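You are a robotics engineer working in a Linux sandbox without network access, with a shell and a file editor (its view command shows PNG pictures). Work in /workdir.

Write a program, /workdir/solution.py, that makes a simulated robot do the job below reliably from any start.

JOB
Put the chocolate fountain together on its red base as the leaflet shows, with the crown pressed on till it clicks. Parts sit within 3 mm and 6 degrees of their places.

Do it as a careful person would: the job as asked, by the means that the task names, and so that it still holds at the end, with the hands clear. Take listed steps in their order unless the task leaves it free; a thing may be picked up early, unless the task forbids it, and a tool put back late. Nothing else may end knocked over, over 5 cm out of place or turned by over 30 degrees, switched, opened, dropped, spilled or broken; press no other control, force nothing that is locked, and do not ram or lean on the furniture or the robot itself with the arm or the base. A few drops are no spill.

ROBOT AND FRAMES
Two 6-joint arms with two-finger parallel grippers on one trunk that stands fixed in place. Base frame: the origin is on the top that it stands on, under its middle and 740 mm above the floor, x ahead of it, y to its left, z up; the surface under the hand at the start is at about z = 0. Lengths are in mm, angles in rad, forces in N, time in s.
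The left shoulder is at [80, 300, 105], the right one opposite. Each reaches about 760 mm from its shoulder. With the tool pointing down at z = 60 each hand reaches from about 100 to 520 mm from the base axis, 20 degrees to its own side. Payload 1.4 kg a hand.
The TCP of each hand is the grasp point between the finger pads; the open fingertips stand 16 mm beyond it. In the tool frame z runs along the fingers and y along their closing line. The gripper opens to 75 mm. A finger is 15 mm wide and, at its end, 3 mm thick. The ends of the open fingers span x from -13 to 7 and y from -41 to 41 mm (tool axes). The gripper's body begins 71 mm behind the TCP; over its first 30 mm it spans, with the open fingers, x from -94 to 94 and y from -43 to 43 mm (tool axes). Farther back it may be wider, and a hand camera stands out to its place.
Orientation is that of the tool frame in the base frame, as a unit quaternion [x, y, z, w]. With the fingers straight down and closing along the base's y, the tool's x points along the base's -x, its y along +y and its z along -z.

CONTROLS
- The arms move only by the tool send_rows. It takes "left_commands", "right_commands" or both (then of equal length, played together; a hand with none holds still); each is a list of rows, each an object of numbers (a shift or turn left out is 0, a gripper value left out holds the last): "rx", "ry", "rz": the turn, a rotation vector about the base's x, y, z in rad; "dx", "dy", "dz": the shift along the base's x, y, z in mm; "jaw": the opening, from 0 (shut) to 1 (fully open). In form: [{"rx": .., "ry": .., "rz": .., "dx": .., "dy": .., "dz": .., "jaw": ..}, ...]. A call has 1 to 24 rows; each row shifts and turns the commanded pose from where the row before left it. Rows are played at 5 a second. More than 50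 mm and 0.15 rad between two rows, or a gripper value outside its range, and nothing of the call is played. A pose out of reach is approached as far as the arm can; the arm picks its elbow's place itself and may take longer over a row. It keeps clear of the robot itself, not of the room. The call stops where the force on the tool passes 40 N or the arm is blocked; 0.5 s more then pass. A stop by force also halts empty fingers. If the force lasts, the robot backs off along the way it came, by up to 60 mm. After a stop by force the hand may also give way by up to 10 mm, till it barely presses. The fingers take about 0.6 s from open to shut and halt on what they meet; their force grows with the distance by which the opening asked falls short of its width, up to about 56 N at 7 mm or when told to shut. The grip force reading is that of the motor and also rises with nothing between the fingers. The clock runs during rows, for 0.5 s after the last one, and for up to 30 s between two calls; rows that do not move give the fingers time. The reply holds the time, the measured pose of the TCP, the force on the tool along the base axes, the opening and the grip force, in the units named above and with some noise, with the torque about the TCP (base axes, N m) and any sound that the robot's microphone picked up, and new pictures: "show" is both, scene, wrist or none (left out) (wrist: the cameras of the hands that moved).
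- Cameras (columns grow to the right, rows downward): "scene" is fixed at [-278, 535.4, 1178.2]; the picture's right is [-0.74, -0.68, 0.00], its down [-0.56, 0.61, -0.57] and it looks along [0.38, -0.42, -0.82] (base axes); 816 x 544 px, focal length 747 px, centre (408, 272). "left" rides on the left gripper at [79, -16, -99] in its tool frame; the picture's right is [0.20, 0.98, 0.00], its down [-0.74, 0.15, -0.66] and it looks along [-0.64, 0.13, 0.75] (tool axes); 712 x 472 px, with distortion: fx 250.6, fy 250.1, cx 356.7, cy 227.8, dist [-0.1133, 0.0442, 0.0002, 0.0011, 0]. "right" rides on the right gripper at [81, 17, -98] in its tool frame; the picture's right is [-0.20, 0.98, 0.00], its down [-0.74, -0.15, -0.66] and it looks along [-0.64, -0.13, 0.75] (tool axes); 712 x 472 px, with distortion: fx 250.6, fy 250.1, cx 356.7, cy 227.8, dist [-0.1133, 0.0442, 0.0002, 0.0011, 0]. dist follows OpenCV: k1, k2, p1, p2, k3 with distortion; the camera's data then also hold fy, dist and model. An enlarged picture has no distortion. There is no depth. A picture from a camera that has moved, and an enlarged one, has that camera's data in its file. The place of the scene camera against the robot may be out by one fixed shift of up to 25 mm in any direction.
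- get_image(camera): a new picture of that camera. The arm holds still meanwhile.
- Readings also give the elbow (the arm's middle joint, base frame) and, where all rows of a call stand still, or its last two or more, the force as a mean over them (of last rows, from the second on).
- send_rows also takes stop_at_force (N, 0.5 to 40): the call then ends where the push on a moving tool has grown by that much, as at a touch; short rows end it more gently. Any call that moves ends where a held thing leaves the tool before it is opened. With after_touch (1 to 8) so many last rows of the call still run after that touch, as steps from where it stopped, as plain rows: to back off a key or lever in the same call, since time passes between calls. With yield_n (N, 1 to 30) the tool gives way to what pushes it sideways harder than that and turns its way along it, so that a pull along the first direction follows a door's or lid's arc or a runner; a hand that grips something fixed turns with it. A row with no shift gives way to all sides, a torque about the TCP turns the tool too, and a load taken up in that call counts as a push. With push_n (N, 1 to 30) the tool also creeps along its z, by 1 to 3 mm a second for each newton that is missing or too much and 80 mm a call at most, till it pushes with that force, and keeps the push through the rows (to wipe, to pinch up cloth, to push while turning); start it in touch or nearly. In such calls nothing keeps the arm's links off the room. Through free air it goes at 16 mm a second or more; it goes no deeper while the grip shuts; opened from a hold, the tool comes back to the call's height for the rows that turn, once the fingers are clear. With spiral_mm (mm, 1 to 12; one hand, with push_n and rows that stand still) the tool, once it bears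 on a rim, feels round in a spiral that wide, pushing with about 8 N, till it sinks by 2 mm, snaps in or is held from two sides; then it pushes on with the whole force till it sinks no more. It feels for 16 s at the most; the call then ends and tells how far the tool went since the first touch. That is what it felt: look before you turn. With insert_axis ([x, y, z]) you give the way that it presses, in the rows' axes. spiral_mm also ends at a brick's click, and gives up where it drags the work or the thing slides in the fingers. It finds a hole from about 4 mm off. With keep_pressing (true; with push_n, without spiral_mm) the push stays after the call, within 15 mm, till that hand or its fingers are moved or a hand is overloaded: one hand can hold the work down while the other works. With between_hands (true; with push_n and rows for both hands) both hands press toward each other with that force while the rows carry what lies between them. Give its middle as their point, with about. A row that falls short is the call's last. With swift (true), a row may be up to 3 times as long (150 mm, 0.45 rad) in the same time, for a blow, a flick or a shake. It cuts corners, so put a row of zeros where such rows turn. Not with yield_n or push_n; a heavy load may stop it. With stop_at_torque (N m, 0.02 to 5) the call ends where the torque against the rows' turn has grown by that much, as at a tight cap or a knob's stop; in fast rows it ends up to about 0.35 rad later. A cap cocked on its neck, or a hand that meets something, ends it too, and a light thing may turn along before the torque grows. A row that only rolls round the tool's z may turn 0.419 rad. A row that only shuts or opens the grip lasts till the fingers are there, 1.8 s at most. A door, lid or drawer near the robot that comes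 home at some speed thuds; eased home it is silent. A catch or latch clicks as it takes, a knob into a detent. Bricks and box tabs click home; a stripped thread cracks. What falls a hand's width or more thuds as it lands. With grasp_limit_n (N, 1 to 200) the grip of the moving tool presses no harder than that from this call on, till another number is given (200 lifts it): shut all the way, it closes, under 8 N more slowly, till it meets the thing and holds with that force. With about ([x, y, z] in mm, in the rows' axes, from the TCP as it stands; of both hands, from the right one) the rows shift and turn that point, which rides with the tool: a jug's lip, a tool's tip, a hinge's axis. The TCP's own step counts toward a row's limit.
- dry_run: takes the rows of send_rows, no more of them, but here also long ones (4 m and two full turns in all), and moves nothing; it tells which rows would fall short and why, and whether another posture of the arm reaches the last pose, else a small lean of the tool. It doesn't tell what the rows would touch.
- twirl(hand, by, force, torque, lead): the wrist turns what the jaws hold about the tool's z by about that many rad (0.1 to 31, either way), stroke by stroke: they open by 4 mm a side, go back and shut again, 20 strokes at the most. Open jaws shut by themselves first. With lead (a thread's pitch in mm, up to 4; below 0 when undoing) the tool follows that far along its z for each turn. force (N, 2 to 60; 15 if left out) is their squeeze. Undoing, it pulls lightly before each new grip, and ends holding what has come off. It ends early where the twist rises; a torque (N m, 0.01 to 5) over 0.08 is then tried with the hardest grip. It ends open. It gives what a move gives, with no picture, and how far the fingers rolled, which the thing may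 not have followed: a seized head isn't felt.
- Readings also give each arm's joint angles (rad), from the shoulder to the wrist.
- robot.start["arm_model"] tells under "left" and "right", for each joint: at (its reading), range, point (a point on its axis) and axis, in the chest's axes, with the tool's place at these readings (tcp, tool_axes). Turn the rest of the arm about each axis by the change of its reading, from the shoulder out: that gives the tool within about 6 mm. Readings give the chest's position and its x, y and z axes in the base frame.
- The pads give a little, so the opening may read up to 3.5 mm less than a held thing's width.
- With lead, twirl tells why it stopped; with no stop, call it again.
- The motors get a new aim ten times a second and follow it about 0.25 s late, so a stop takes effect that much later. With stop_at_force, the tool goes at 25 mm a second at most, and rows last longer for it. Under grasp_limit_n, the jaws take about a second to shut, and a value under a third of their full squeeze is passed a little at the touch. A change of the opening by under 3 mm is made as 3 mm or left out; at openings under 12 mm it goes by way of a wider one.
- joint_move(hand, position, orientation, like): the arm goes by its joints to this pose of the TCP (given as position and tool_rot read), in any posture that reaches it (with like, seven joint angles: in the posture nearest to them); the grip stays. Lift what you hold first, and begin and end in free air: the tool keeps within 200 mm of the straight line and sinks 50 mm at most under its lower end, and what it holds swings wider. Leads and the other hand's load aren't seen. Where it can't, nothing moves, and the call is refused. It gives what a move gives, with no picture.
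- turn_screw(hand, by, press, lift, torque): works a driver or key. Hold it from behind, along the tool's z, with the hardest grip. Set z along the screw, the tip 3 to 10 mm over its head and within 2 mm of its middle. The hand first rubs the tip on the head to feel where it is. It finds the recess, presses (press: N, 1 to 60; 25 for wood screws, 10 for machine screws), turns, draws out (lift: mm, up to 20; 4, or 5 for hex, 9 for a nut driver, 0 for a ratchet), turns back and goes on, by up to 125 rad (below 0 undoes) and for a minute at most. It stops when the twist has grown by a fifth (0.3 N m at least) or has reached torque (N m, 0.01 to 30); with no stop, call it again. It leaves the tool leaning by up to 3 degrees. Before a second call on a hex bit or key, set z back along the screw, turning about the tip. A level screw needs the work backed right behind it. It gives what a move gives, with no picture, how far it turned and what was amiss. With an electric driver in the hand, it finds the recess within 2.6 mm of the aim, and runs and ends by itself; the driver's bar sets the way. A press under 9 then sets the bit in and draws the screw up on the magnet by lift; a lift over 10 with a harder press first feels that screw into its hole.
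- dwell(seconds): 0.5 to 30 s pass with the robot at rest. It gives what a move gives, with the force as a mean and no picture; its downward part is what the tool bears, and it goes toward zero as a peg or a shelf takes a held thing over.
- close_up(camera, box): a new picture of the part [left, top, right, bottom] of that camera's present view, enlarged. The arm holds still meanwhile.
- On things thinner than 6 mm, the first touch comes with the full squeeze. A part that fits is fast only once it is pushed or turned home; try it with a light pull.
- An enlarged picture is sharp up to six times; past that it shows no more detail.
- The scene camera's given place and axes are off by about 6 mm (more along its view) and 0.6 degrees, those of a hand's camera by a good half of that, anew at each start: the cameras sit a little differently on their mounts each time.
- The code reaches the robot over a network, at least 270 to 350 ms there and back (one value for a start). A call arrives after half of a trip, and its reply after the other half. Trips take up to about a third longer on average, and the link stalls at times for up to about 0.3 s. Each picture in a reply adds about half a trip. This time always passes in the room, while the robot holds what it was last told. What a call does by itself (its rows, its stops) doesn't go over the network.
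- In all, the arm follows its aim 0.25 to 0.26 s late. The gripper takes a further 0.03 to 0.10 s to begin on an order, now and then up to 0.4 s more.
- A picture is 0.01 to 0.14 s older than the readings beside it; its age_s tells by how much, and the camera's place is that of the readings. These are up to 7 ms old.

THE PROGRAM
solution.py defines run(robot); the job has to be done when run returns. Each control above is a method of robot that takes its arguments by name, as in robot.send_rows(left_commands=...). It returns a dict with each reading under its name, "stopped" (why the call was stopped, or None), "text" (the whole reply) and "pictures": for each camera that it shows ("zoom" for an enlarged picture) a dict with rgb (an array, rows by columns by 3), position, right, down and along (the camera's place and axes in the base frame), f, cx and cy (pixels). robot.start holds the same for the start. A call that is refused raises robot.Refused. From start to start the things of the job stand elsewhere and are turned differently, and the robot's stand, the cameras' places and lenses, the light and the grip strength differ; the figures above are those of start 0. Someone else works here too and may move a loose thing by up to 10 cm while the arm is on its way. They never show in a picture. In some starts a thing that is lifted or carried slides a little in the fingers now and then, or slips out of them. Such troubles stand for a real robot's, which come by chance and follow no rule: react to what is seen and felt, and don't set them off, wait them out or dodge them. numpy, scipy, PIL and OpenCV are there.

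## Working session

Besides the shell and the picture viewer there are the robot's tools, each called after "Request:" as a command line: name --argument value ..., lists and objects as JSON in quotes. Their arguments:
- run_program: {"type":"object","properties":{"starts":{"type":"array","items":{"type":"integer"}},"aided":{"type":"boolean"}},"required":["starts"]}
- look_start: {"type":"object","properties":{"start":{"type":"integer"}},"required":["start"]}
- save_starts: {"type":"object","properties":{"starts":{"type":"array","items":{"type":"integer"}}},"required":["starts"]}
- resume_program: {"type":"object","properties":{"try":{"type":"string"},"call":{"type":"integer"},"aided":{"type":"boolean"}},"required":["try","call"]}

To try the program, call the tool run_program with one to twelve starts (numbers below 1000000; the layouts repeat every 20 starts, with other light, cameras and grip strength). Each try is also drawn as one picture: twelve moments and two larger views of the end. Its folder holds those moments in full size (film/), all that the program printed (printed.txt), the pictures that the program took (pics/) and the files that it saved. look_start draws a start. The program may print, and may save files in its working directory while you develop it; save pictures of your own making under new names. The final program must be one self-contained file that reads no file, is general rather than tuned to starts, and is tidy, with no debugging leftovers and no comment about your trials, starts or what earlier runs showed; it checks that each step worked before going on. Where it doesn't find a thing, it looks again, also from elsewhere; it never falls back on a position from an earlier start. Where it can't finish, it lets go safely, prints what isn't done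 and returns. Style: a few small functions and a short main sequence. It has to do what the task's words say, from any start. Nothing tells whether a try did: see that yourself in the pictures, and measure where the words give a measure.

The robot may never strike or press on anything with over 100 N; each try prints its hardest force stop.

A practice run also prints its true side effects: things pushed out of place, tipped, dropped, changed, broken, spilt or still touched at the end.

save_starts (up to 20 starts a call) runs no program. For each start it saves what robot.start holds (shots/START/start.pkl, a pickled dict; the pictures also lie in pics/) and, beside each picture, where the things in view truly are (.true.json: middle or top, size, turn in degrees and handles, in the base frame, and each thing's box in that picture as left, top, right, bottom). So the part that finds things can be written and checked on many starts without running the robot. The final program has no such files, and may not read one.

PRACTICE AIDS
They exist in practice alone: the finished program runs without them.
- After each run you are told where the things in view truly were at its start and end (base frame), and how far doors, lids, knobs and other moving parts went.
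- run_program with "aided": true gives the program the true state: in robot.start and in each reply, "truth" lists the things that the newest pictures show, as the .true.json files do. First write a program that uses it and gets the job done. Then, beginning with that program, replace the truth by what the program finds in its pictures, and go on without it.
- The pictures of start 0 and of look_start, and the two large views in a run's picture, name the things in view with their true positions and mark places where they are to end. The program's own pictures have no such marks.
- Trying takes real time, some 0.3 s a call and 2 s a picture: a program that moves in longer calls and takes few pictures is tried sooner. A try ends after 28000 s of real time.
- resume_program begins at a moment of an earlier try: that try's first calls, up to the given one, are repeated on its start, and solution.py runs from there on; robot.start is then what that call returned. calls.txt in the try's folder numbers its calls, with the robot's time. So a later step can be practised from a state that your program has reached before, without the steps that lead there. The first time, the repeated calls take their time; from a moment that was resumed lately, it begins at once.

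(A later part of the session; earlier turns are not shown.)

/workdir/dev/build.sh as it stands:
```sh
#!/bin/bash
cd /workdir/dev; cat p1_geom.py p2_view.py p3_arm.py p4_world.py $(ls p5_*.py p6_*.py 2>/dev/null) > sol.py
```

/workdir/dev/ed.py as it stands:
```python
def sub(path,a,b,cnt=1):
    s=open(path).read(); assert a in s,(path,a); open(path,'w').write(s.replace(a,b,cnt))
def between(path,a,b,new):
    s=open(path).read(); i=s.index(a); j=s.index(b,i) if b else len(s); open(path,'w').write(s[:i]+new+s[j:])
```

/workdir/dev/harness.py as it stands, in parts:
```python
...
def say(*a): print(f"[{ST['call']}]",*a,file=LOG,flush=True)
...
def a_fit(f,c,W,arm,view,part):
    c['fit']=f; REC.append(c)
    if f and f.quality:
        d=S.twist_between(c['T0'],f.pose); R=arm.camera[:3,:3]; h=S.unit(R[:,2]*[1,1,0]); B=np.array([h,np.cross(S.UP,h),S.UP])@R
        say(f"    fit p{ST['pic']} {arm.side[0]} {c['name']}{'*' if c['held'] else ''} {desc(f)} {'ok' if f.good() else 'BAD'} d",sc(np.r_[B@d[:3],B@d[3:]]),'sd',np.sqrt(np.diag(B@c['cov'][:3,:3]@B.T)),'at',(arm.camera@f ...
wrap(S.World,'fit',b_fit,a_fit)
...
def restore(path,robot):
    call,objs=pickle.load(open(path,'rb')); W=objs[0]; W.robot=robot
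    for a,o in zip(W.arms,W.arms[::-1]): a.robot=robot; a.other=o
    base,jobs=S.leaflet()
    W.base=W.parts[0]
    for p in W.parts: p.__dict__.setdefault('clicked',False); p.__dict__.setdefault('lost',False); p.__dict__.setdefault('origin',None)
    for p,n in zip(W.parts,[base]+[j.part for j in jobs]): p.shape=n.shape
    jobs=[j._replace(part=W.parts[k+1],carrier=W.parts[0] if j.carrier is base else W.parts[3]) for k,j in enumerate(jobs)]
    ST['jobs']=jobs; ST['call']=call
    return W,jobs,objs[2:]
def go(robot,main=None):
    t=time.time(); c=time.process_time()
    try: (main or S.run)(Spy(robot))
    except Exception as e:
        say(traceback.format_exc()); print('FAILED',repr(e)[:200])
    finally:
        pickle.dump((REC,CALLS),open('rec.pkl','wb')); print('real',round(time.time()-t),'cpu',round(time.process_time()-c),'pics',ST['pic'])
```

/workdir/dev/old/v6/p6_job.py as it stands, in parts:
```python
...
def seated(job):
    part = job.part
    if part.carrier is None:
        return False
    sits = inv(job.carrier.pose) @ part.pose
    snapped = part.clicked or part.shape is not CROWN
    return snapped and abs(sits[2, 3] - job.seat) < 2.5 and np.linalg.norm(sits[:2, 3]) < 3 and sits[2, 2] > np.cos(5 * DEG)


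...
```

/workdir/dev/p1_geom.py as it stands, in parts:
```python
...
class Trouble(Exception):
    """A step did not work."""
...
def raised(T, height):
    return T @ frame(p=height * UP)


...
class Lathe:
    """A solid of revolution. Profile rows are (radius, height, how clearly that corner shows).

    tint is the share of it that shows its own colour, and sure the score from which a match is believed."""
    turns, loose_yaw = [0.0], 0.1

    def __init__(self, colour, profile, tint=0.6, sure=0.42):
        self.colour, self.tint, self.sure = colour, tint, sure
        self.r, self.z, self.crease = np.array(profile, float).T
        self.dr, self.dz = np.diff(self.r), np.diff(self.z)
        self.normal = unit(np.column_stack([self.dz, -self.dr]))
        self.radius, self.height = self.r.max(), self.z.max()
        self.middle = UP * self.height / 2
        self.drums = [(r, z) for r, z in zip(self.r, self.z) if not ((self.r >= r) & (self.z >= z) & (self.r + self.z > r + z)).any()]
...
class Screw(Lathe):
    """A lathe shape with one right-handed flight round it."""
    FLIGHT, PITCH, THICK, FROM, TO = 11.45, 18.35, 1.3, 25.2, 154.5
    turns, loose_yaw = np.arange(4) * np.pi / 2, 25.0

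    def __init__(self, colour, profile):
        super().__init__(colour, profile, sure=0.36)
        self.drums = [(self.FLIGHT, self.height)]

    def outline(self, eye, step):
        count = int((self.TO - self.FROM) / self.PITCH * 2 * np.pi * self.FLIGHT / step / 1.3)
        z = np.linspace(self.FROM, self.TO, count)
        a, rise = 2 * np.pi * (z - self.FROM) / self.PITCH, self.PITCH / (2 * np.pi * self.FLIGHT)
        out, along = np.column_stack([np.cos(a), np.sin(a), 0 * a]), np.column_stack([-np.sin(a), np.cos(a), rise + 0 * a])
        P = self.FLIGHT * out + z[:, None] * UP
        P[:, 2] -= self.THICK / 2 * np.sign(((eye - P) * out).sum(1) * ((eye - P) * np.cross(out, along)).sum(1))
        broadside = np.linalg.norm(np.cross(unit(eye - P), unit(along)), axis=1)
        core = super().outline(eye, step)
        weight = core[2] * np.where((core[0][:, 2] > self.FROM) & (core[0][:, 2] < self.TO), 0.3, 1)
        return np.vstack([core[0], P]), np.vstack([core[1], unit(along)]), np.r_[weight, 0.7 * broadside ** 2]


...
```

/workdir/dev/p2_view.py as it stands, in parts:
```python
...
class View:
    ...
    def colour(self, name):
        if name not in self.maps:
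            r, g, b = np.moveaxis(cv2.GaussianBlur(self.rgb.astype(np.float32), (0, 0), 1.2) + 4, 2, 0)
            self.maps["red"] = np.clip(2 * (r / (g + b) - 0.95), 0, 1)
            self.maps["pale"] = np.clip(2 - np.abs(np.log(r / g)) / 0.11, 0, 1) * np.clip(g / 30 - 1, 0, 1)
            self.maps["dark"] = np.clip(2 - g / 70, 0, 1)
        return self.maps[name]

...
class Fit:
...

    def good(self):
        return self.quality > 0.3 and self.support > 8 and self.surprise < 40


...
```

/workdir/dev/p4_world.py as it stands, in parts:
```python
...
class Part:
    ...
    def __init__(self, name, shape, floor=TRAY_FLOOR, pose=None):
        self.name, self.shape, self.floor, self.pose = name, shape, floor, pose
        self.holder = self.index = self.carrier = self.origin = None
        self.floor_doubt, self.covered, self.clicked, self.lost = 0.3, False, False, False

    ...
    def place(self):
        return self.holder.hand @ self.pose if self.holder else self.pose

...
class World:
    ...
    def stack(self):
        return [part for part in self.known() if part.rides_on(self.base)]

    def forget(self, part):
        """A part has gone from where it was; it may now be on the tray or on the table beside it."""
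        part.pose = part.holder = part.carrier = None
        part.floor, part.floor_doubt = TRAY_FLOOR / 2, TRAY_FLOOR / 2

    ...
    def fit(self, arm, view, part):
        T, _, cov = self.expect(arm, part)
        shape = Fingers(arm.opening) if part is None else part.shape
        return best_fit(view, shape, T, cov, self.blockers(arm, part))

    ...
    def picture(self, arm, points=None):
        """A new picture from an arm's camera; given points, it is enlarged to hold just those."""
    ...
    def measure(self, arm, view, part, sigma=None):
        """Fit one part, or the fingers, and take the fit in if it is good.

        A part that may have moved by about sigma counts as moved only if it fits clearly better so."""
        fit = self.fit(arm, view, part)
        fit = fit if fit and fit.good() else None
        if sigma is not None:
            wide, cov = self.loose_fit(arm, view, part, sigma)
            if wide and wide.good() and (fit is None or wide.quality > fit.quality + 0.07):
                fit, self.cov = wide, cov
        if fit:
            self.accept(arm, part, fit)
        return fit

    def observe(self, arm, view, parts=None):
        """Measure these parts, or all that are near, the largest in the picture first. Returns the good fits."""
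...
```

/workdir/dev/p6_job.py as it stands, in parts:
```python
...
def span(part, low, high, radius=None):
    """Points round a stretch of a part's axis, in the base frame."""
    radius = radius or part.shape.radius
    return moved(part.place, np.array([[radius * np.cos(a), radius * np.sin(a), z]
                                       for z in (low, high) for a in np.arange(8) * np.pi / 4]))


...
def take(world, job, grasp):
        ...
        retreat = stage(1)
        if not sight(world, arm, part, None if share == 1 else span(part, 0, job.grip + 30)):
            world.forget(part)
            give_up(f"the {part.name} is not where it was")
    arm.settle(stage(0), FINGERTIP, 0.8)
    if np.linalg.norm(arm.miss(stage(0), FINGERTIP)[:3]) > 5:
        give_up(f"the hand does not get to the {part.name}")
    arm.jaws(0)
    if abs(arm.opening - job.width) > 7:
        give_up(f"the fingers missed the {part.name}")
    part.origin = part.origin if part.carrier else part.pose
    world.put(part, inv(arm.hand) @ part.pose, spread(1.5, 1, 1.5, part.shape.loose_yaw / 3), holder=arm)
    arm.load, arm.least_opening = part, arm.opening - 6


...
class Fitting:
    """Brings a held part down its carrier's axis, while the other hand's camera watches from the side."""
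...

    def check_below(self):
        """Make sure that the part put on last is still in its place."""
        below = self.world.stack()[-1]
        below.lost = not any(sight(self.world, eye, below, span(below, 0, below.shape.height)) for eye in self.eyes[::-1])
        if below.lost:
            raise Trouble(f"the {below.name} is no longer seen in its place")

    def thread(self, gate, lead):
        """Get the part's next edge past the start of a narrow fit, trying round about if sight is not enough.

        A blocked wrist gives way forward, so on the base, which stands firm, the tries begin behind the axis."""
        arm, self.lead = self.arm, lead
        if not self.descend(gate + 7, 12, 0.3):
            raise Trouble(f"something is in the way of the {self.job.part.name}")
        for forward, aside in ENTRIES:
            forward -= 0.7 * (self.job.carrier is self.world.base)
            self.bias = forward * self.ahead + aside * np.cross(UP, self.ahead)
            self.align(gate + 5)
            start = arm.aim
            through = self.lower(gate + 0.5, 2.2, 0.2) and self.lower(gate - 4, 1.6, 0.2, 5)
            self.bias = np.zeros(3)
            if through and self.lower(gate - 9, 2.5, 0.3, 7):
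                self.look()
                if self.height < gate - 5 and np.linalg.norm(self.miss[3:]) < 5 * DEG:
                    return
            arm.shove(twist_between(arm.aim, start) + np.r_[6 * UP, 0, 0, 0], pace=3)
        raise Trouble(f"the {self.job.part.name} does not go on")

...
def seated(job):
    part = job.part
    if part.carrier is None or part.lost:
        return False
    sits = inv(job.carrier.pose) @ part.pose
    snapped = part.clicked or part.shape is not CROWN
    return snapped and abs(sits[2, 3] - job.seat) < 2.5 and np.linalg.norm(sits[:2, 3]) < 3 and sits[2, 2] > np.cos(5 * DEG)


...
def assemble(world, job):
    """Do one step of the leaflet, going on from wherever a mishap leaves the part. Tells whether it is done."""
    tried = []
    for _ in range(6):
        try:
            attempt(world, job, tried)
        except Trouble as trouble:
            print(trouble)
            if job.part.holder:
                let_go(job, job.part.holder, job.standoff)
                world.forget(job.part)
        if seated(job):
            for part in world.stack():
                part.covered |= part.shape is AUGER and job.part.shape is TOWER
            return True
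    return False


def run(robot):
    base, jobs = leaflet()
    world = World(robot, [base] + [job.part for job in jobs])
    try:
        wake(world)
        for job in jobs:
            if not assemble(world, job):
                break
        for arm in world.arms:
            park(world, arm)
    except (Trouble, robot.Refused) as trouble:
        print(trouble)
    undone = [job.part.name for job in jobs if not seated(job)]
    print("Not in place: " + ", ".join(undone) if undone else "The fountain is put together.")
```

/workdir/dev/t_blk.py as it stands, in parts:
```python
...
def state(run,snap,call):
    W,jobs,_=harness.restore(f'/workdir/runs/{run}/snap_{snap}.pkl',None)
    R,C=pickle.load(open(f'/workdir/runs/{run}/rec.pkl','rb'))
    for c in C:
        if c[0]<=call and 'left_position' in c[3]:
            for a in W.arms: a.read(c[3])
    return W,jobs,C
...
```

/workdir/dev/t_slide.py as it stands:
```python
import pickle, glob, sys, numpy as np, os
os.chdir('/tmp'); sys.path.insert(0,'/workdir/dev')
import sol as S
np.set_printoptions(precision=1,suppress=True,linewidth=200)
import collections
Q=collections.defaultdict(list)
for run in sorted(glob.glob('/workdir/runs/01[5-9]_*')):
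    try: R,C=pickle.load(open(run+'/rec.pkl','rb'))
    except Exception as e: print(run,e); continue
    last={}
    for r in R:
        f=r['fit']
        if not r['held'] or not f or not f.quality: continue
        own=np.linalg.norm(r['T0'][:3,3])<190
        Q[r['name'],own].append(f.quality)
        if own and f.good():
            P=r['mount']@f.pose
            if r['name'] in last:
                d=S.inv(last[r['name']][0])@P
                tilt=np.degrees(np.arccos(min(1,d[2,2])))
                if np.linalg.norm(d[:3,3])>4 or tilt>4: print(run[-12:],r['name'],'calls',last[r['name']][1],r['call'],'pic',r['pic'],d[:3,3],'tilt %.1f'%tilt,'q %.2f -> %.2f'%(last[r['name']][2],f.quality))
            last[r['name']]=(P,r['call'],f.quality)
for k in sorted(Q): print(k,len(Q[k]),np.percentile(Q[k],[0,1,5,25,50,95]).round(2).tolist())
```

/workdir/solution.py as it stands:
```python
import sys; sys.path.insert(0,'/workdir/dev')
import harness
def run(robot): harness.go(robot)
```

```bash
cd /workdir/dev; python3 - <<'E'
from ed import *
sub('p1_geom.py','''    tint is the share of it that shows its own colour, and sure the score from which a match is believed."""
    turns, loose_yaw = [0.0], 0.1
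''','''    tint is the share of it that shows its own colour. A match is believed from the score sure if it comes
    from a search, and from the score faint if it is where the shape was expected."""
    turns, loose_yaw, faint = [0.0], 0.1, 0.3
''')
sub('p1_geom.py','    turns, loose_yaw = np.arange(4) * np.pi / 2, 25.0','    turns, loose_yaw, faint = np.arange(4) * np.pi / 2, 25.0, 0.2')
sub('p2_view.py','''    def good(self):
        return self.quality > 0.3 and''','''    def good(self, least=0.3):
        return self.quality > least and''')
sub('p4_world.py','fit = fit if fit and fit.good() else None','fit = fit if fit and (fit.good(part.shape.faint) if part else fit.good()) else None')
sub('p4_world.py','self.floor_doubt, self.covered, self.clicked, self.lost = 0.3, False, False, False','self.floor_doubt, self.covered, self.clicked, self.in_place = 0.3, False, False, False')
between('p6_job.py','    def check_below(self):','    def thread(','''    def check_below(self):
        """Make sure that the part put on last is still in its place."""
        world, below = self.world, self.world.stack()[-1]
        views = ((eye, world.picture(eye, span(below, 0, below.shape.height))) for eye in self.eyes[::-1])
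        below.in_place = any(below in world.observe(*view) for view in views)
        if not below.in_place:
            raise Trouble(f"the {below.name} is no longer seen in its place")

''')
sub('p6_job.py','if part.carrier is None or part.lost:','if part.carrier is None:')
sub('p6_job.py','''        if seated(job):
            for part''','''        job.part.in_place = seated(job)
        if job.part.in_place:
            for part''')
sub('p6_job.py','for job in jobs if not seated(job)]','for job in jobs if not job.part.in_place]')
sub('p6_job.py','''    if abs(arm.opening - job.width) > 7:
''','''    if abs(arm.opening - job.width) > 7:
        if part.carrier is None:
            world.forget(part)
''')
sub('harness.py',"p.__dict__.setdefault('lost',False);","p.__dict__.setdefault('in_place',p.carrier is not None);")
sub('harness.py',"{'ok' if f.good() else 'BAD'}","{'ok' if f.good(getattr(c['shape'],'faint',0.3)) else 'BAD'}")
sub('t_slide.py',"01[5-9]_*","02[0-9]_*")
E
bash build.sh; python3 t_slide.py | grep -v "^("; grep -n "SNAP" ../runs/020_start501/log.txt | head -4
cat > w_slide.py <<'E'
import sys; sys.path.insert(0,'/workdir/dev')
import harness; from harness import S, np
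MODE='carry'
def main(robot):
    W,jobs,_=harness.restore('/workdir/runs/020_start501/snap_2.pkl',robot)
    grip=S.gripping; state={}
    S.gripping=lambda job,foot,yaw,dip: grip(job,foot+state.get('up',0)*S.UP,yaw,dip)
    take=S.take
    def take2(W,job,g):
        state['up']=state['size']; take(W,job,g); state['up']=0
    S.take=take2
    def lie(job):
        if state.pop('armed',0): job.part.pose=S.raised(job.part.pose,state['size']); harness.say('PRINT LIE',job.part.name)
    if MODE=='carry':
        ch=S.check_hold
        def ch2(W,job): ch(W,job); lie(job)
        S.check_hold=ch2
    else:
        th=S.Fitting.thread
        def th2(F,*a): lie(F.job); th(F,*a)
        S.Fitting.thread=th2
    for job,size in zip(jobs[1:3],(18.4,25)):
        state.update(armed=1,size=size); print(job.part.name,S.assemble(W,job))
def run(robot): harness.go(robot,main)
E
cp w_slide.py ../solution.py
```

```text
020_start210 second sleeve calls 480 489 pic 125 [ 1.  -0.   1.1] tilt 4.5 q 0.62 -> 0.59
020_start406 tower calls 196 210 pic 57 [-2.2 -1.8 -3.4] tilt 1.5 q 0.59 -> 0.60
020_start502 crown calls 629 637 pic 157 [ 1.8 -0.6 -0.1] tilt 4.6 q 0.74 -> 0.59
020_start513 tower calls 185 190 pic 52 [-0.1  0.1 -4.5] tilt 0.3 q 0.66 -> 0.55
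6:[8] SNAP 1
235:[95] SNAP 2
345:[162] SNAP 3
482:[251] SNAP 4
```

```bash
cd /workdir; ls dev; cat solution.py; wc -l dev/sol.py; ls runs | tail -20
```

```text
__pycache__
ba.py
brief.sh
build.sh
cam0.py
cams.pkl
ed.py
fing.py
harness.py
joff.py
kin.py
lib0.py
old
p1_geom.py
p2_view.py
p3_arm.py
p4_world.py
p5_plan.py
p6_job.py
prof.pkl
refit.py
rf.py
scene8.npy
shapes0.py
shots.pkl
show.py
sol.py
t_aug.py
t_aug2.py
t_base.py
t_blk.py
t_dbg.py
t_disc.py
t_false.py
t_keep.py
t_lag.py
t_mark.py
t_plan.py
t_probe.py
t_q.py
t_reach.py
t_route.py
t_side.py
t_sim.py
t_sl.py
t_sl2.py
t_slide.py
t_steps.py
t_survey.py
t_way.py
t_wide.py
tools.py
util.py
vis.py
w_slide.py
wrapper.py
import sys; sys.path.insert(0,'/workdir/dev')
import harness; from harness import S, np
MODE='carry'
def main(robot):
    W,jobs,_=harness.restore('/workdir/runs/020_start501/snap_2.pkl',robot)
    grip=S.gripping; state={}
    S.gripping=lambda job,foot,yaw,dip: grip(job,foot+state.get('up',0)*S.UP,yaw,dip)
    take=S.take
    def take2(W,job,g):
        state['up']=state['size']; take(W,job,g); state['up']=0
    S.take=take2
    def lie(job):
        if state.pop('armed',0): job.part.pose=S.raised(job.part.pose,state['size']); harness.say('PRINT LIE',job.part.name)
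    if MODE=='carry':
        ch=S.check_hold
        def ch2(W,job): ch(W,job); lie(job)
        S.check_hold=ch2
    else:
        th=S.Fitting.thread
        def th2(F,*a): lie(F.job); th(F,*a)
        S.Fitting.thread=th2
    for job,size in zip(jobs[1:3],(18.4,25)):
        state.update(armed=1,size=size); print(job.part.name,S.assemble(W,job))
def run(robot): harness.go(robot,main)
1534 dev/sol.py
019_start410
019_start413
019_start414
019_start415
019_start416
019_start418
019_start436
019_start456
020_start210
020_start406
020_start415
020_start501
020_start502
020_start505
020_start506
020_start507
020_start509
020_start513
020_start517
020_start518
```

```bash
cd /workdir/dev; sed -n 1,420p sol.py
```

```text
"""Put the chocolate fountain together on its red base, in the leaflet's order.

Every part is round, so it is found and followed by fitting its outline in the hand cameras' pictures.
One Kalman filter holds the parts' poses together with the arms' and cameras' errors.
Lengths are in mm, angles in rad, poses are 4 x 4 matrices, twists are (shift, turn).
"""
from collections import namedtuple
from contextlib import suppress
from itertools import product

import cv2
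import numpy as np
from scipy.spatial import ConvexHull
from scipy.spatial.distance import cdist
from scipy.spatial.transform import Rotation

DEG = np.pi / 180
UP = np.array([0.0, 0.0, 1.0])
TRAY_FLOOR, LEAFLET_FOOT = 5.0, 455.0
WORK_AREA = np.array([[120.0, -600.0], [500.0, 740.0]])


class Trouble(Exception):
    """A step did not work."""


class Slipped(Trouble):
    """The held part has left the fingers."""


# ---------------------------------------------------------------- geometry

def unit(v):
    return v / np.maximum(np.linalg.norm(v, axis=-1, keepdims=True), 1e-9)


def frame(R=np.eye(3), p=(0, 0, 0)):
    R, p = np.asarray(R), np.asarray(p)
    T = np.zeros(np.broadcast_shapes(R.shape[:-2], p.shape[:-1]) + (4, 4))
    T[..., :3, :3], T[..., :3, 3], T[..., 3, 3] = R, p, 1
    return T


def inv(T):
    return np.linalg.inv(T)


def spun(T, D):
    return D @ np.swapaxes(T[..., :3, :3], -1, -2)


def moved(T, P):
    return spun(T, P) + T[..., None, :3, 3]


def turn(w):
    return Rotation.from_rotvec(w).as_matrix()


def nudged(T, twist):
    return frame(turn(twist[..., 3:]) @ T[..., :3, :3], T[..., :3, 3] + twist[..., :3])


def twist_between(A, B):
    R = B[..., :3, :3] @ np.swapaxes(A[..., :3, :3], -1, -2)
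    return np.concatenate([B[..., :3, 3] - A[..., :3, 3], Rotation.from_matrix(R).as_rotvec()], -1)


def raised(T, height):
    return T @ frame(p=height * UP)


def upright(T, height):
    """The pose T stood up straight at that height, with its turn about the vertical kept."""
    return frame(turn(np.arctan2(T[1, 0], T[0, 0]) * UP), [T[0, 3], T[1, 3], height])


def hold(yaw, dip):
    """Tool axes with the closing line level: the fingers point along yaw and dip below the horizon."""
    z = np.stack([np.cos(yaw) * np.cos(dip), np.sin(yaw) * np.cos(dip), -np.sin(dip) + 0 * yaw], -1)
    y = np.stack([-np.sin(yaw), np.cos(yaw), 0 * yaw], -1) + 0 * z
    return np.stack([np.cross(y, z), y, z], -1)


def line(A, B, count=12):
    return nudged(A, np.linspace(0, 1, count + 1)[1:, None] * twist_between(A, B))


def from_segment(P, a, b):
    """Distances of points from the stretch between a and b."""
    a, d = a[..., None, :], (b - a)[..., None, :]
    share = np.clip(((P - a) * d).sum(-1) / (d * d).sum(-1), 0, 1)
    return np.linalg.norm(P - a - share[..., None] * d, axis=-1)


def lever(offset, R=np.eye(3)):
    """Matrix that carries a twist given in axes R to the point that lies offset from its pivot."""
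    return np.block([[R, np.cross(R.T, offset).T], [np.zeros((3, 3)), R]])


def spread(xy, z, tilt, yaw=0.0):
    return np.array([xy, xy, z, tilt * DEG, tilt * DEG, yaw * DEG])


# ---------------------------------------------------------------- shapes

class Lathe:
    """A solid of revolution. Profile rows are (radius, height, how clearly that corner shows).

    tint is the share of it that shows its own colour. A match is believed from the score sure if it comes
    from a search, and from the score faint if it is where the shape was expected."""
    turns, loose_yaw, faint = [0.0], 0.1, 0.3

    def __init__(self, colour, profile, tint=0.6, sure=0.42):
        self.colour, self.tint, self.sure = colour, tint, sure
        self.r, self.z, self.crease = np.array(profile, float).T
        self.dr, self.dz = np.diff(self.r), np.diff(self.z)
        self.normal = unit(np.column_stack([self.dz, -self.dr]))
        self.radius, self.height = self.r.max(), self.z.max()
        self.middle = UP * self.height / 2
        self.drums = [(r, z) for r, z in zip(self.r, self.z) if not ((self.r >= r) & (self.z >= z) & (self.r + self.z > r + z)).any()]

    def outline(self, eye, step):
        """Points, directions and weights of the lines that an eye at that place would see."""
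        far, bearing = np.hypot(*eye[:2]), np.arctan2(eye[1], eye[0])
        lines = [self.ring(i, far, eye[2], step) for i in range(1, len(self.r) - 1)]
        lines += [self.flank(i, far, eye[2], step, side) for i in range(len(self.dr)) for side in (-1, 1)]
        P, D, W = map(np.concatenate, zip(*lines))
        R = turn(bearing * UP).T
        return P @ R, D @ R, W

    def ring(self, i, far, high, step):
        r, z, (before, after) = self.r[i], self.z[i], self.normal[i - 1:i + 1]
        count = int(np.clip(2 * np.pi * r / step, 10, 160))
        a = (np.arange(count) + 0.5) * 2 * np.pi / count
        faces = [n[0] * (far * np.cos(a) - r) + n[1] * (high - z) > 0 for n in (before, after)]
        convex = before[0] * after[1] > before[1] * after[0]
        W = np.where(faces[0] != faces[1], 1.0 * convex, self.crease[i] * faces[0])
        W = W * min(1, 2 * np.pi * r / step / count)
        c, s, W = np.cos(a[W > 0]), np.sin(a[W > 0]), W[W > 0]
        return np.column_stack([r * c, r * s, z + 0 * c]), np.column_stack([-s, c, 0 * c]), W

    def flank(self, i, far, high, step, side):
        out, up = self.normal[i]
        c = (self.r[i] - up * (high - self.z[i]) / max(out, 1e-6)) / far
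        count = round(np.hypot(self.dr[i], self.dz[i]) / step) if out > 0.05 and abs(c) < 1 else 0
        t = (np.arange(count)[:, None] + 0.5) / max(count, 1)
        radial = np.array([c, side * np.sqrt(max(1 - c * c, 0)), 0])
        along = radial * self.dr[i] + UP * self.dz[i]
        return radial * self.r[i] + UP * self.z[i] + t * along, unit(along) + 0 * t, np.ones(count)

    def hides(self, eye, P):
        """Which points lie behind this solid."""
        d, r0, z0, dr, dz = P - eye, self.r[:-1], self.z[:-1], self.dr, self.dz
        m, s = r0 * dz + dr * (eye[2] - z0), dr * d[:, 2:]
        A = (d[:, :2] ** 2).sum(1)[:, None] * dz * dz - s * s + 1e-12
        B = (d[:, :2] @ eye[:2])[:, None] * dz * dz - m * s
        square = B * B - A * (eye[:2] @ eye[:2] * dz * dz - m * m)
        t = (np.multiply.outer([-1, 1], np.sqrt(np.maximum(square, 0))) - B) / A
        x, y, z = (eye[k] + t * d[:, k:k + 1] for k in range(3))
        u = np.where(dz == 0, np.hypot(x, y) - r0, z - z0) / np.where(dz == 0, dr, dz)
        before = (t > 0) & (t < 1 - 1.5 / np.linalg.norm(d, axis=1)[:, None])
        return (((square > 0) | (dz == 0)) & before & (u >= 0) & (u <= 1)).any((0, 2))

    def distance(self, P):
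        r, z = np.hypot(P[..., :1], P[..., 1:2]) - self.r[:-1], P[..., 2:] - self.z[:-1]
        u = np.clip((r * self.dr + z * self.dz) / (self.dr ** 2 + self.dz ** 2), 0, 1)
        return np.hypot(r - u * self.dr, z - u * self.dz).min(-1)

    def skin(self):
        """Points spread over the outer surface."""
        heights = np.linspace(0, self.height, int(self.height / 15) + 2)
        top = self.z.argmax() + 1
        radii = [max(12, self.r[np.abs(self.z - z) < 9].max(initial=0), np.interp(z, self.z[1:top], self.r[1:top]))
                 for z in heights]
        return np.array([[r * np.cos(a), r * np.sin(a), z] for r, z in zip(radii, heights)
                         for a in np.linspace(0, 2 * np.pi, int(r / 5) + 4, endpoint=False)])


class Screw(Lathe):
    """A lathe shape with one right-handed flight round it."""
    FLIGHT, PITCH, THICK, FROM, TO = 11.45, 18.35, 1.3, 25.2, 154.5
    turns, loose_yaw, faint = np.arange(4) * np.pi / 2, 25.0, 0.2

    def __init__(self, colour, profile):
        super().__init__(colour, profile, sure=0.36)
        self.drums = [(self.FLIGHT, self.height)]

    def outline(self, eye, step):
        count = int((self.TO - self.FROM) / self.PITCH * 2 * np.pi * self.FLIGHT / step / 1.3)
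        z = np.linspace(self.FROM, self.TO, count)
        a, rise = 2 * np.pi * (z - self.FROM) / self.PITCH, self.PITCH / (2 * np.pi * self.FLIGHT)
        out, along = np.column_stack([np.cos(a), np.sin(a), 0 * a]), np.column_stack([-np.sin(a), np.cos(a), rise + 0 * a])
        P = self.FLIGHT * out + z[:, None] * UP
        P[:, 2] -= self.THICK / 2 * np.sign(((eye - P) * out).sum(1) * ((eye - P) * np.cross(out, along)).sum(1))
        broadside = np.linalg.norm(np.cross(unit(eye - P), unit(along)), axis=1)
        core = super().outline(eye, step)
        weight = core[2] * np.where((core[0][:, 2] > self.FROM) & (core[0][:, 2] < self.TO), 0.3, 1)
        return np.vstack([core[0], P]), np.vstack([core[1], unit(along)]), np.r_[weight, 0.7 * broadside ** 2]


class Hull:
    """A convex solid, grown by a margin."""

    def __init__(self, points, margin):
        self.planes = ConvexHull(points).equations - [0, 0, 0, margin]

    def hides(self, eye, P):
        pace = (P - eye) @ self.planes[:, :3].T
        t = -(self.planes @ np.append(eye, 1)) / np.where(np.abs(pace) < 1e-9, 1e-9, pace)
        return np.where(pace < 0, t, 0).max(1) < np.where(pace > 0, t, 1).min(1).clip(None, 1)


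class Fingers:
    """The two fingers at an opening, in the tool frame. Their outline tells where the hand camera sits."""
    EDGE = np.array([[6.6, 23.1, -48.4], [6.7, 7.4, -10.9], [6.4, 2.6, 16], [6.4, 0, 16], [-4.7, 0, 16],
                     [-18.2, 0.1, 1], [-37.2, 1.5, -20], [-51.9, 2.5, -36]])
    SOLID = np.array([[7, 0, 16], [-5, 0, 16], [7, 3, 16], [7, 0, -66], [7, 24, -66], [7, 24, -48],
                      [-88, 0, -66], [-88, 24, -66]])
    colour, tint, middle = "dark", 0.0, np.zeros(3)

    def __init__(self, opening):
        self.sides = [(np.array([1, s, 1]), np.array([0, s * opening / 2, 0])) for s in (-1, 1)]

    def outline(self, eye, step):
        P, D = [], []
        for mirror, shift in self.sides:
            corners = self.EDGE * mirror + shift
            for a, b in zip(corners, corners[1:]):
                count = max(2, round(np.linalg.norm(b - a) / step))
                P += [a + (b - a) * (k + 0.5) / count for k in range(count)]
                D += [unit(b - a)] * count
        return np.array(P), np.array(D), np.ones(len(P))

    def hides(self, eye, P):
        return np.zeros(len(P), bool)

    def solids(self, margin):
        body = [[x, y, z] for x in (10, -94) for y in (-62, 62) for z in (-61, -200)]
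        return [Hull(body, margin)] + [Hull(self.SOLID * m + s, margin) for m, s in self.sides]


def tier(radius):
    return Lathe("pale", [(18, 18, 0), (radius - 1.5, 0, 0), (radius, 0, 1), (radius - 2, 6, 0), (0.61 * radius + 8.25, 17, 0),
                          (20.5, 24, 0.5), (20.5, 34, 1), (16.5, 34, 1), (16.5, 18, 1), (18, 18, 0)])


BASE = Lathe("red", [(0, 0, 0), (65.2, 0, 0), (73, 8, 0), (75, 12.6, 0), (73.6, 30.6, 0), (72, 52, 0), (64.3, 65.8, 0),
                     (62.6, 67.4, 0), (56, 68, 0), (56, 70, 1), (12, 70, 0.3), (12, 88, 0.3), (10, 90, 0.3),
                     (4, 90, 0.3), (4, 106, 0.3), (2, 108, 0.3), (0, 108, 0)], tint=0.1, sure=0.37)
BASIN = Lathe("pale", [(12.3, 0, 0), (52.5, 0, 0), (61.3, 4.3, 0), (79.2, 34.1, 0), (84, 36, 1), (84, 38, 1),
                       (77.5, 38, 1), (59, 7, 0), (51, 4, 0), (16.7, 4, 0.3), (16.7, 18, 0.5), (15.2, 19.6, 0.5),
                       (12.3, 19.6, 1), (12.3, 0, 0)], sure=0.34)
AUGER = Screw("pale", [(4.5, 0, 0), (10.6, 0, 1), (10.6, 21, 1), (4.5, 21, 0), (4.5, 164.5, 0.5), (0, 164.5, 0)])
TOWER = Lathe("pale", [(17, 0, 0), (21.6, 0, 1), (21.6, 64.3, 0.5), (20.5, 65.3, 0.5), (16, 65.3, 0.5),
                       (16, 188, 0.5), (14.5, 190, 0.5), (12.7, 190, 1), (12.7, 66, 0)])
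SLEEVE = Lathe("red", [(16.4, 0, 0), (19.9, 0, 0), (20.6, 0.7, 0.3), (20.6, 30, 1), (16.4, 30, 1), (16.4, 0, 0)], tint=0.9)
CROWN = Lathe("pale", [(16.5, 0, 0), (20.5, 0, 1), (20.5, 17, 0), (27, 26, 0.3), (27, 30, 1), (24.9, 30, 1),
                       (18, 19.5, 0.5), (12, 19.5, 1), (12, 17, 0.5), (16.5, 17, 0), (16.5, 0, 0)])
TIERS = LARGE, MIDDLE, SMALL = tier(58), tier(48), tier(39)


# ---------------------------------------------------------------- pictures

class View:
    """One picture, with the camera's lens and what is measured in it."""

    def __init__(self, picture):
        self.rgb = picture["rgb"]
        self.image = cv2.GaussianBlur(22 * np.sqrt(self.rgb.astype(np.float32) + 12), (0, 0), 0.8)
        self.focal = np.array([picture["f"], picture.get("fy", picture["f"])])
        self.centre = np.array([picture["cx"], picture["cy"]])
        self.distortion = picture.get("dist", np.zeros(5))
        self.size = np.array(self.rgb.shape[1::-1])
        axes = np.column_stack([picture["right"], picture["down"], picture["along"]])
        self.given = frame(Rotation.from_matrix(axes).as_matrix(), picture["position"])
        self.maps = {}

    def project(self, P):
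        k1, k2, p1, p2, _ = self.distortion
        depth = np.maximum(P[..., 2], 1.0)
        a, b = P[..., 0] / depth, P[..., 1] / depth
        r2 = np.minimum(a * a + b * b, 4)
        gain = 1 + r2 * (k1 + k2 * r2) + 2 * (p1 * b + p2 * a)
        return np.stack([a * gain + p2 * r2, b * gain + p1 * r2], -1) * self.focal + self.centre

    def trace(self, P, D):
        """Pixels of outline points given in the camera's frame, and the normals there."""
        uv = self.project(P)
        along = unit(self.project(P + 0.05 * D) - uv)
        return uv, along[..., ::-1] * [-1, 1]

    def inside(self, uv):
        return ((uv > 3) & (uv < self.size - 4)).all(-1)

    def box(self, P):
        """A box in the picture's proportions round points given in the camera's frame."""
        uv = np.clip(self.project(P), 0, self.size)
        low, high = uv.min(0) - 9, uv.max(0) + 9
        half = self.size / 2 * np.clip(((high - low) / self.size).max(), 1 / 5, 1)
        middle = np.clip((low + high) / 2, half, self.size - half)
        return [int(round(x)) for x in (*(middle - half), *(middle + half))]

    def pixels(self, uv):
        ij = np.clip(np.round(uv), 0, self.size - 1).astype(int)
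        return ij[..., 1], ij[..., 0]

    def sample(self, uv):
        return cv2.remap(self.image, uv.astype(np.float32), None, cv2.INTER_LINEAR, borderMode=cv2.BORDER_REPLICATE)

    def colour(self, name):
        if name not in self.maps:
            r, g, b = np.moveaxis(cv2.GaussianBlur(self.rgb.astype(np.float32), (0, 0), 1.2) + 4, 2, 0)
            self.maps["red"] = np.clip(2 * (r / (g + b) - 0.95), 0, 1)
            self.maps["pale"] = np.clip(2 - np.abs(np.log(r / g)) / 0.11, 0, 1) * np.clip(g / 30 - 1, 0, 1)
            self.maps["dark"] = np.clip(2 - g / 70, 0, 1)
        return self.maps[name]

    def edge_map(self, slack):
        """For 8 directions: how much of an edge lies within slack pixels, beyond what clutter would give."""
        if slack not in self.maps:
            gx, gy = (cv2.Sobel(self.image, -1, *d, scale=1 / 8) for d in ((1, 0), (0, 1)))
            xx, yy, xy = (gx * gx).sum(2), (gy * gy).sum(2), (gx * gy).sum(2)
            slope, angle = np.sqrt(xx + yy), np.arctan2(2 * xy, xx - yy)
            ridge = np.clip(2 * slope / (cv2.blur(slope, (7, 7)) + 1) - 1.6, 0, 1) * slope / (slope + 4)
            disc = cv2.getStructuringElement(cv2.MORPH_ELLIPSE, (2 * slack + 1,) * 2)
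            layers = []
            for k in range(8):
                layer = cv2.dilate(ridge * np.clip(2 * np.cos(angle - k * np.pi / 4) - 0.8, 0, 1), disc)
                layer = cv2.GaussianBlur(layer, (0, 0), 0.5 + slack / 2)
                layers.append(layer - 0.7 * cv2.blur(layer, (12 * slack + 19,) * 2))
            self.maps[slack] = np.stack(layers, -1)
        return self.maps[slack]

    def tint(self, shape, T, P, size=0.7):
        """Share of the shape's own colour along its outline drawn at another size, for one pose or many."""
        uv = self.project(moved(T, size * P[::3] + (1 - size) * shape.middle))
        return (self.colour(shape.colour)[self.pixels(uv)] * self.inside(uv)).mean(-1)

    def likeness(self, shape, T, outline, slack):
        """Rough score of an outline at many poses."""
        P, D, W = outline
        uv, n = self.trace(moved(T, P), spun(T, D))
        direction = np.round(np.arctan2(n[..., 1], n[..., 0]) * 8 / np.pi).astype(int) % 8
        edges = self.edge_map(slack)[(*self.pixels(uv), direction)] * self.inside(uv)
        return edges @ W / W.sum() + 0.3 * np.minimum(self.tint(shape, T, P), 0.6)

    def nearest_edges(self, uv, n, reach):
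        """Offset along n of the best colour step near each pixel, and how clear that step is."""
        s = 0.5 * np.arange(-int(2 * reach) - 3, int(2 * reach) + 4)
        across, along = uv[:, None] + s[:, None] * n[:, None], n[:, None, ::-1] * [1, -1]
        left, mid, right = (self.sample(across + k * along) for k in (-2, 0, 2))
        mean = (left + mid + right) / 3
        step = np.linalg.norm(mean[:, 2:] - mean[:, :-2], axis=2)
        askew = np.linalg.norm(right - left, axis=2)[:, 2:-2] / 4
        low, top, high, s = step[:, :-2], step[:, 1:-1], step[:, 2:], s[2:-2]
        clear = top ** 2 / (top ** 2 + 12 + 8 * askew ** 2) * ((top >= low) & (top > high))
        best = np.arange(len(uv)), (clear * top ** 0.25 * np.exp(-(s / reach) ** 2)).argmax(1)
        shift = 0.25 * (high - low)[best] / np.maximum((2 * top - low - high)[best], 1e-6)
        return s[best[1]] + shift.clip(-0.5, 0.5), clear[best]


def visible_outline(view, shape, T, others, spacing=5):
    """Outline of a shape at pose T in the camera's frame, without what is hidden; also the share that shows."""
    eye = inv(T)[:3, 3]
    P, D, W = shape.outline(eye, spacing * np.linalg.norm(eye - shape.middle) / view.focal[0])
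    shows = ~shape.hides(eye, P)
    whole, seen = W[shows].sum(), moved(T, P)
    shows &= view.inside(view.project(seen)) & (seen[:, 2] > 20)
    for solid, place in others:
        back = inv(place)
        shows[shows] = ~solid.hides(back[:3, 3], moved(back, seen[shows]))
    return (P[shows], D[shows], W[shows]), W[shows].sum() / max(whole, 1)


def thinned(outline, count):
    keep = np.unique(np.linspace(0, len(outline[0]) - 1, count).astype(int))
    return tuple(a[keep] for a in outline)


def pixel_rates(view, T, outline):
    """Pixels and normals of an outline, and how far it moves along them for each component of a twist."""
    P = moved(T, outline[0])
    uv, n = view.trace(P, spun(T, outline[1]))
    G = np.stack([((view.project(P + 0.05 * e) - uv) * n).sum(1) / 0.05 for e in np.eye(3)], 1)
    return uv, n, np.hstack([G, np.cross(P - T[:3, 3], G)])


def rough_guesses(view, shape, T, cov, outline):
    """A few likely twists of the pose T, from random trials drawn ever closer round the best ones."""
    outline = thinned(outline, 110)
    rates = pixel_rates(view, T, outline)[2]
    motion, prior = rates.T @ rates / len(rates), np.linalg.inv(cov)
    blur = 2 * np.sqrt(np.trace(motion @ cov))
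    guesses, random = np.zeros((1, 6)), np.random.default_rng(0)
    while blur > 0.8:
        count = 2500 if blur > 16 else 600
        root = np.linalg.cholesky(np.linalg.inv(0.7 * prior + motion / blur ** 2))
        trials = np.resize(guesses, (count, 6)) + random.normal(size=(count, 6)) @ root.T
        trials[:len(guesses)] = guesses
        score = view.likeness(shape, nudged(T, trials), outline, 4 if blur > 8 else 2 if blur > 2.5 else 1)
        score -= 0.002 * ((trials @ prior) * trials).sum(1)
        guesses, blur = trials[np.argsort(-score)[:12]], min(blur * 0.55, 15) if blur < 60 else blur * 0.4
    distinct = [guesses[0]]
    for guess in [*guesses[1:], np.zeros(6)]:
        if min(np.abs(rates @ (guess - other)).mean() for other in distinct) > 1.0:
            distinct.append(guess)
    return distinct[:3]


class Fit:
    """A shape's pose in the camera's frame, drawn onto the picture's edges from a first guess."""

    def __init__(self, view, shape, T, cov, others, twist):
        prior, self.quality, self.merit = np.linalg.inv(cov), 0.0, -1.0
        scale = view.focal[0] / np.linalg.norm(moved(T, shape.middle[None]))
        grain = np.hypot(0.6, 0.15 * scale)
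        for k, reach in enumerate(grain * np.array([6, 5, 4, 3, 3, 2.5, 2.5])):
            self.pose = nudged(T, twist)
            if k in (0, 3):
```

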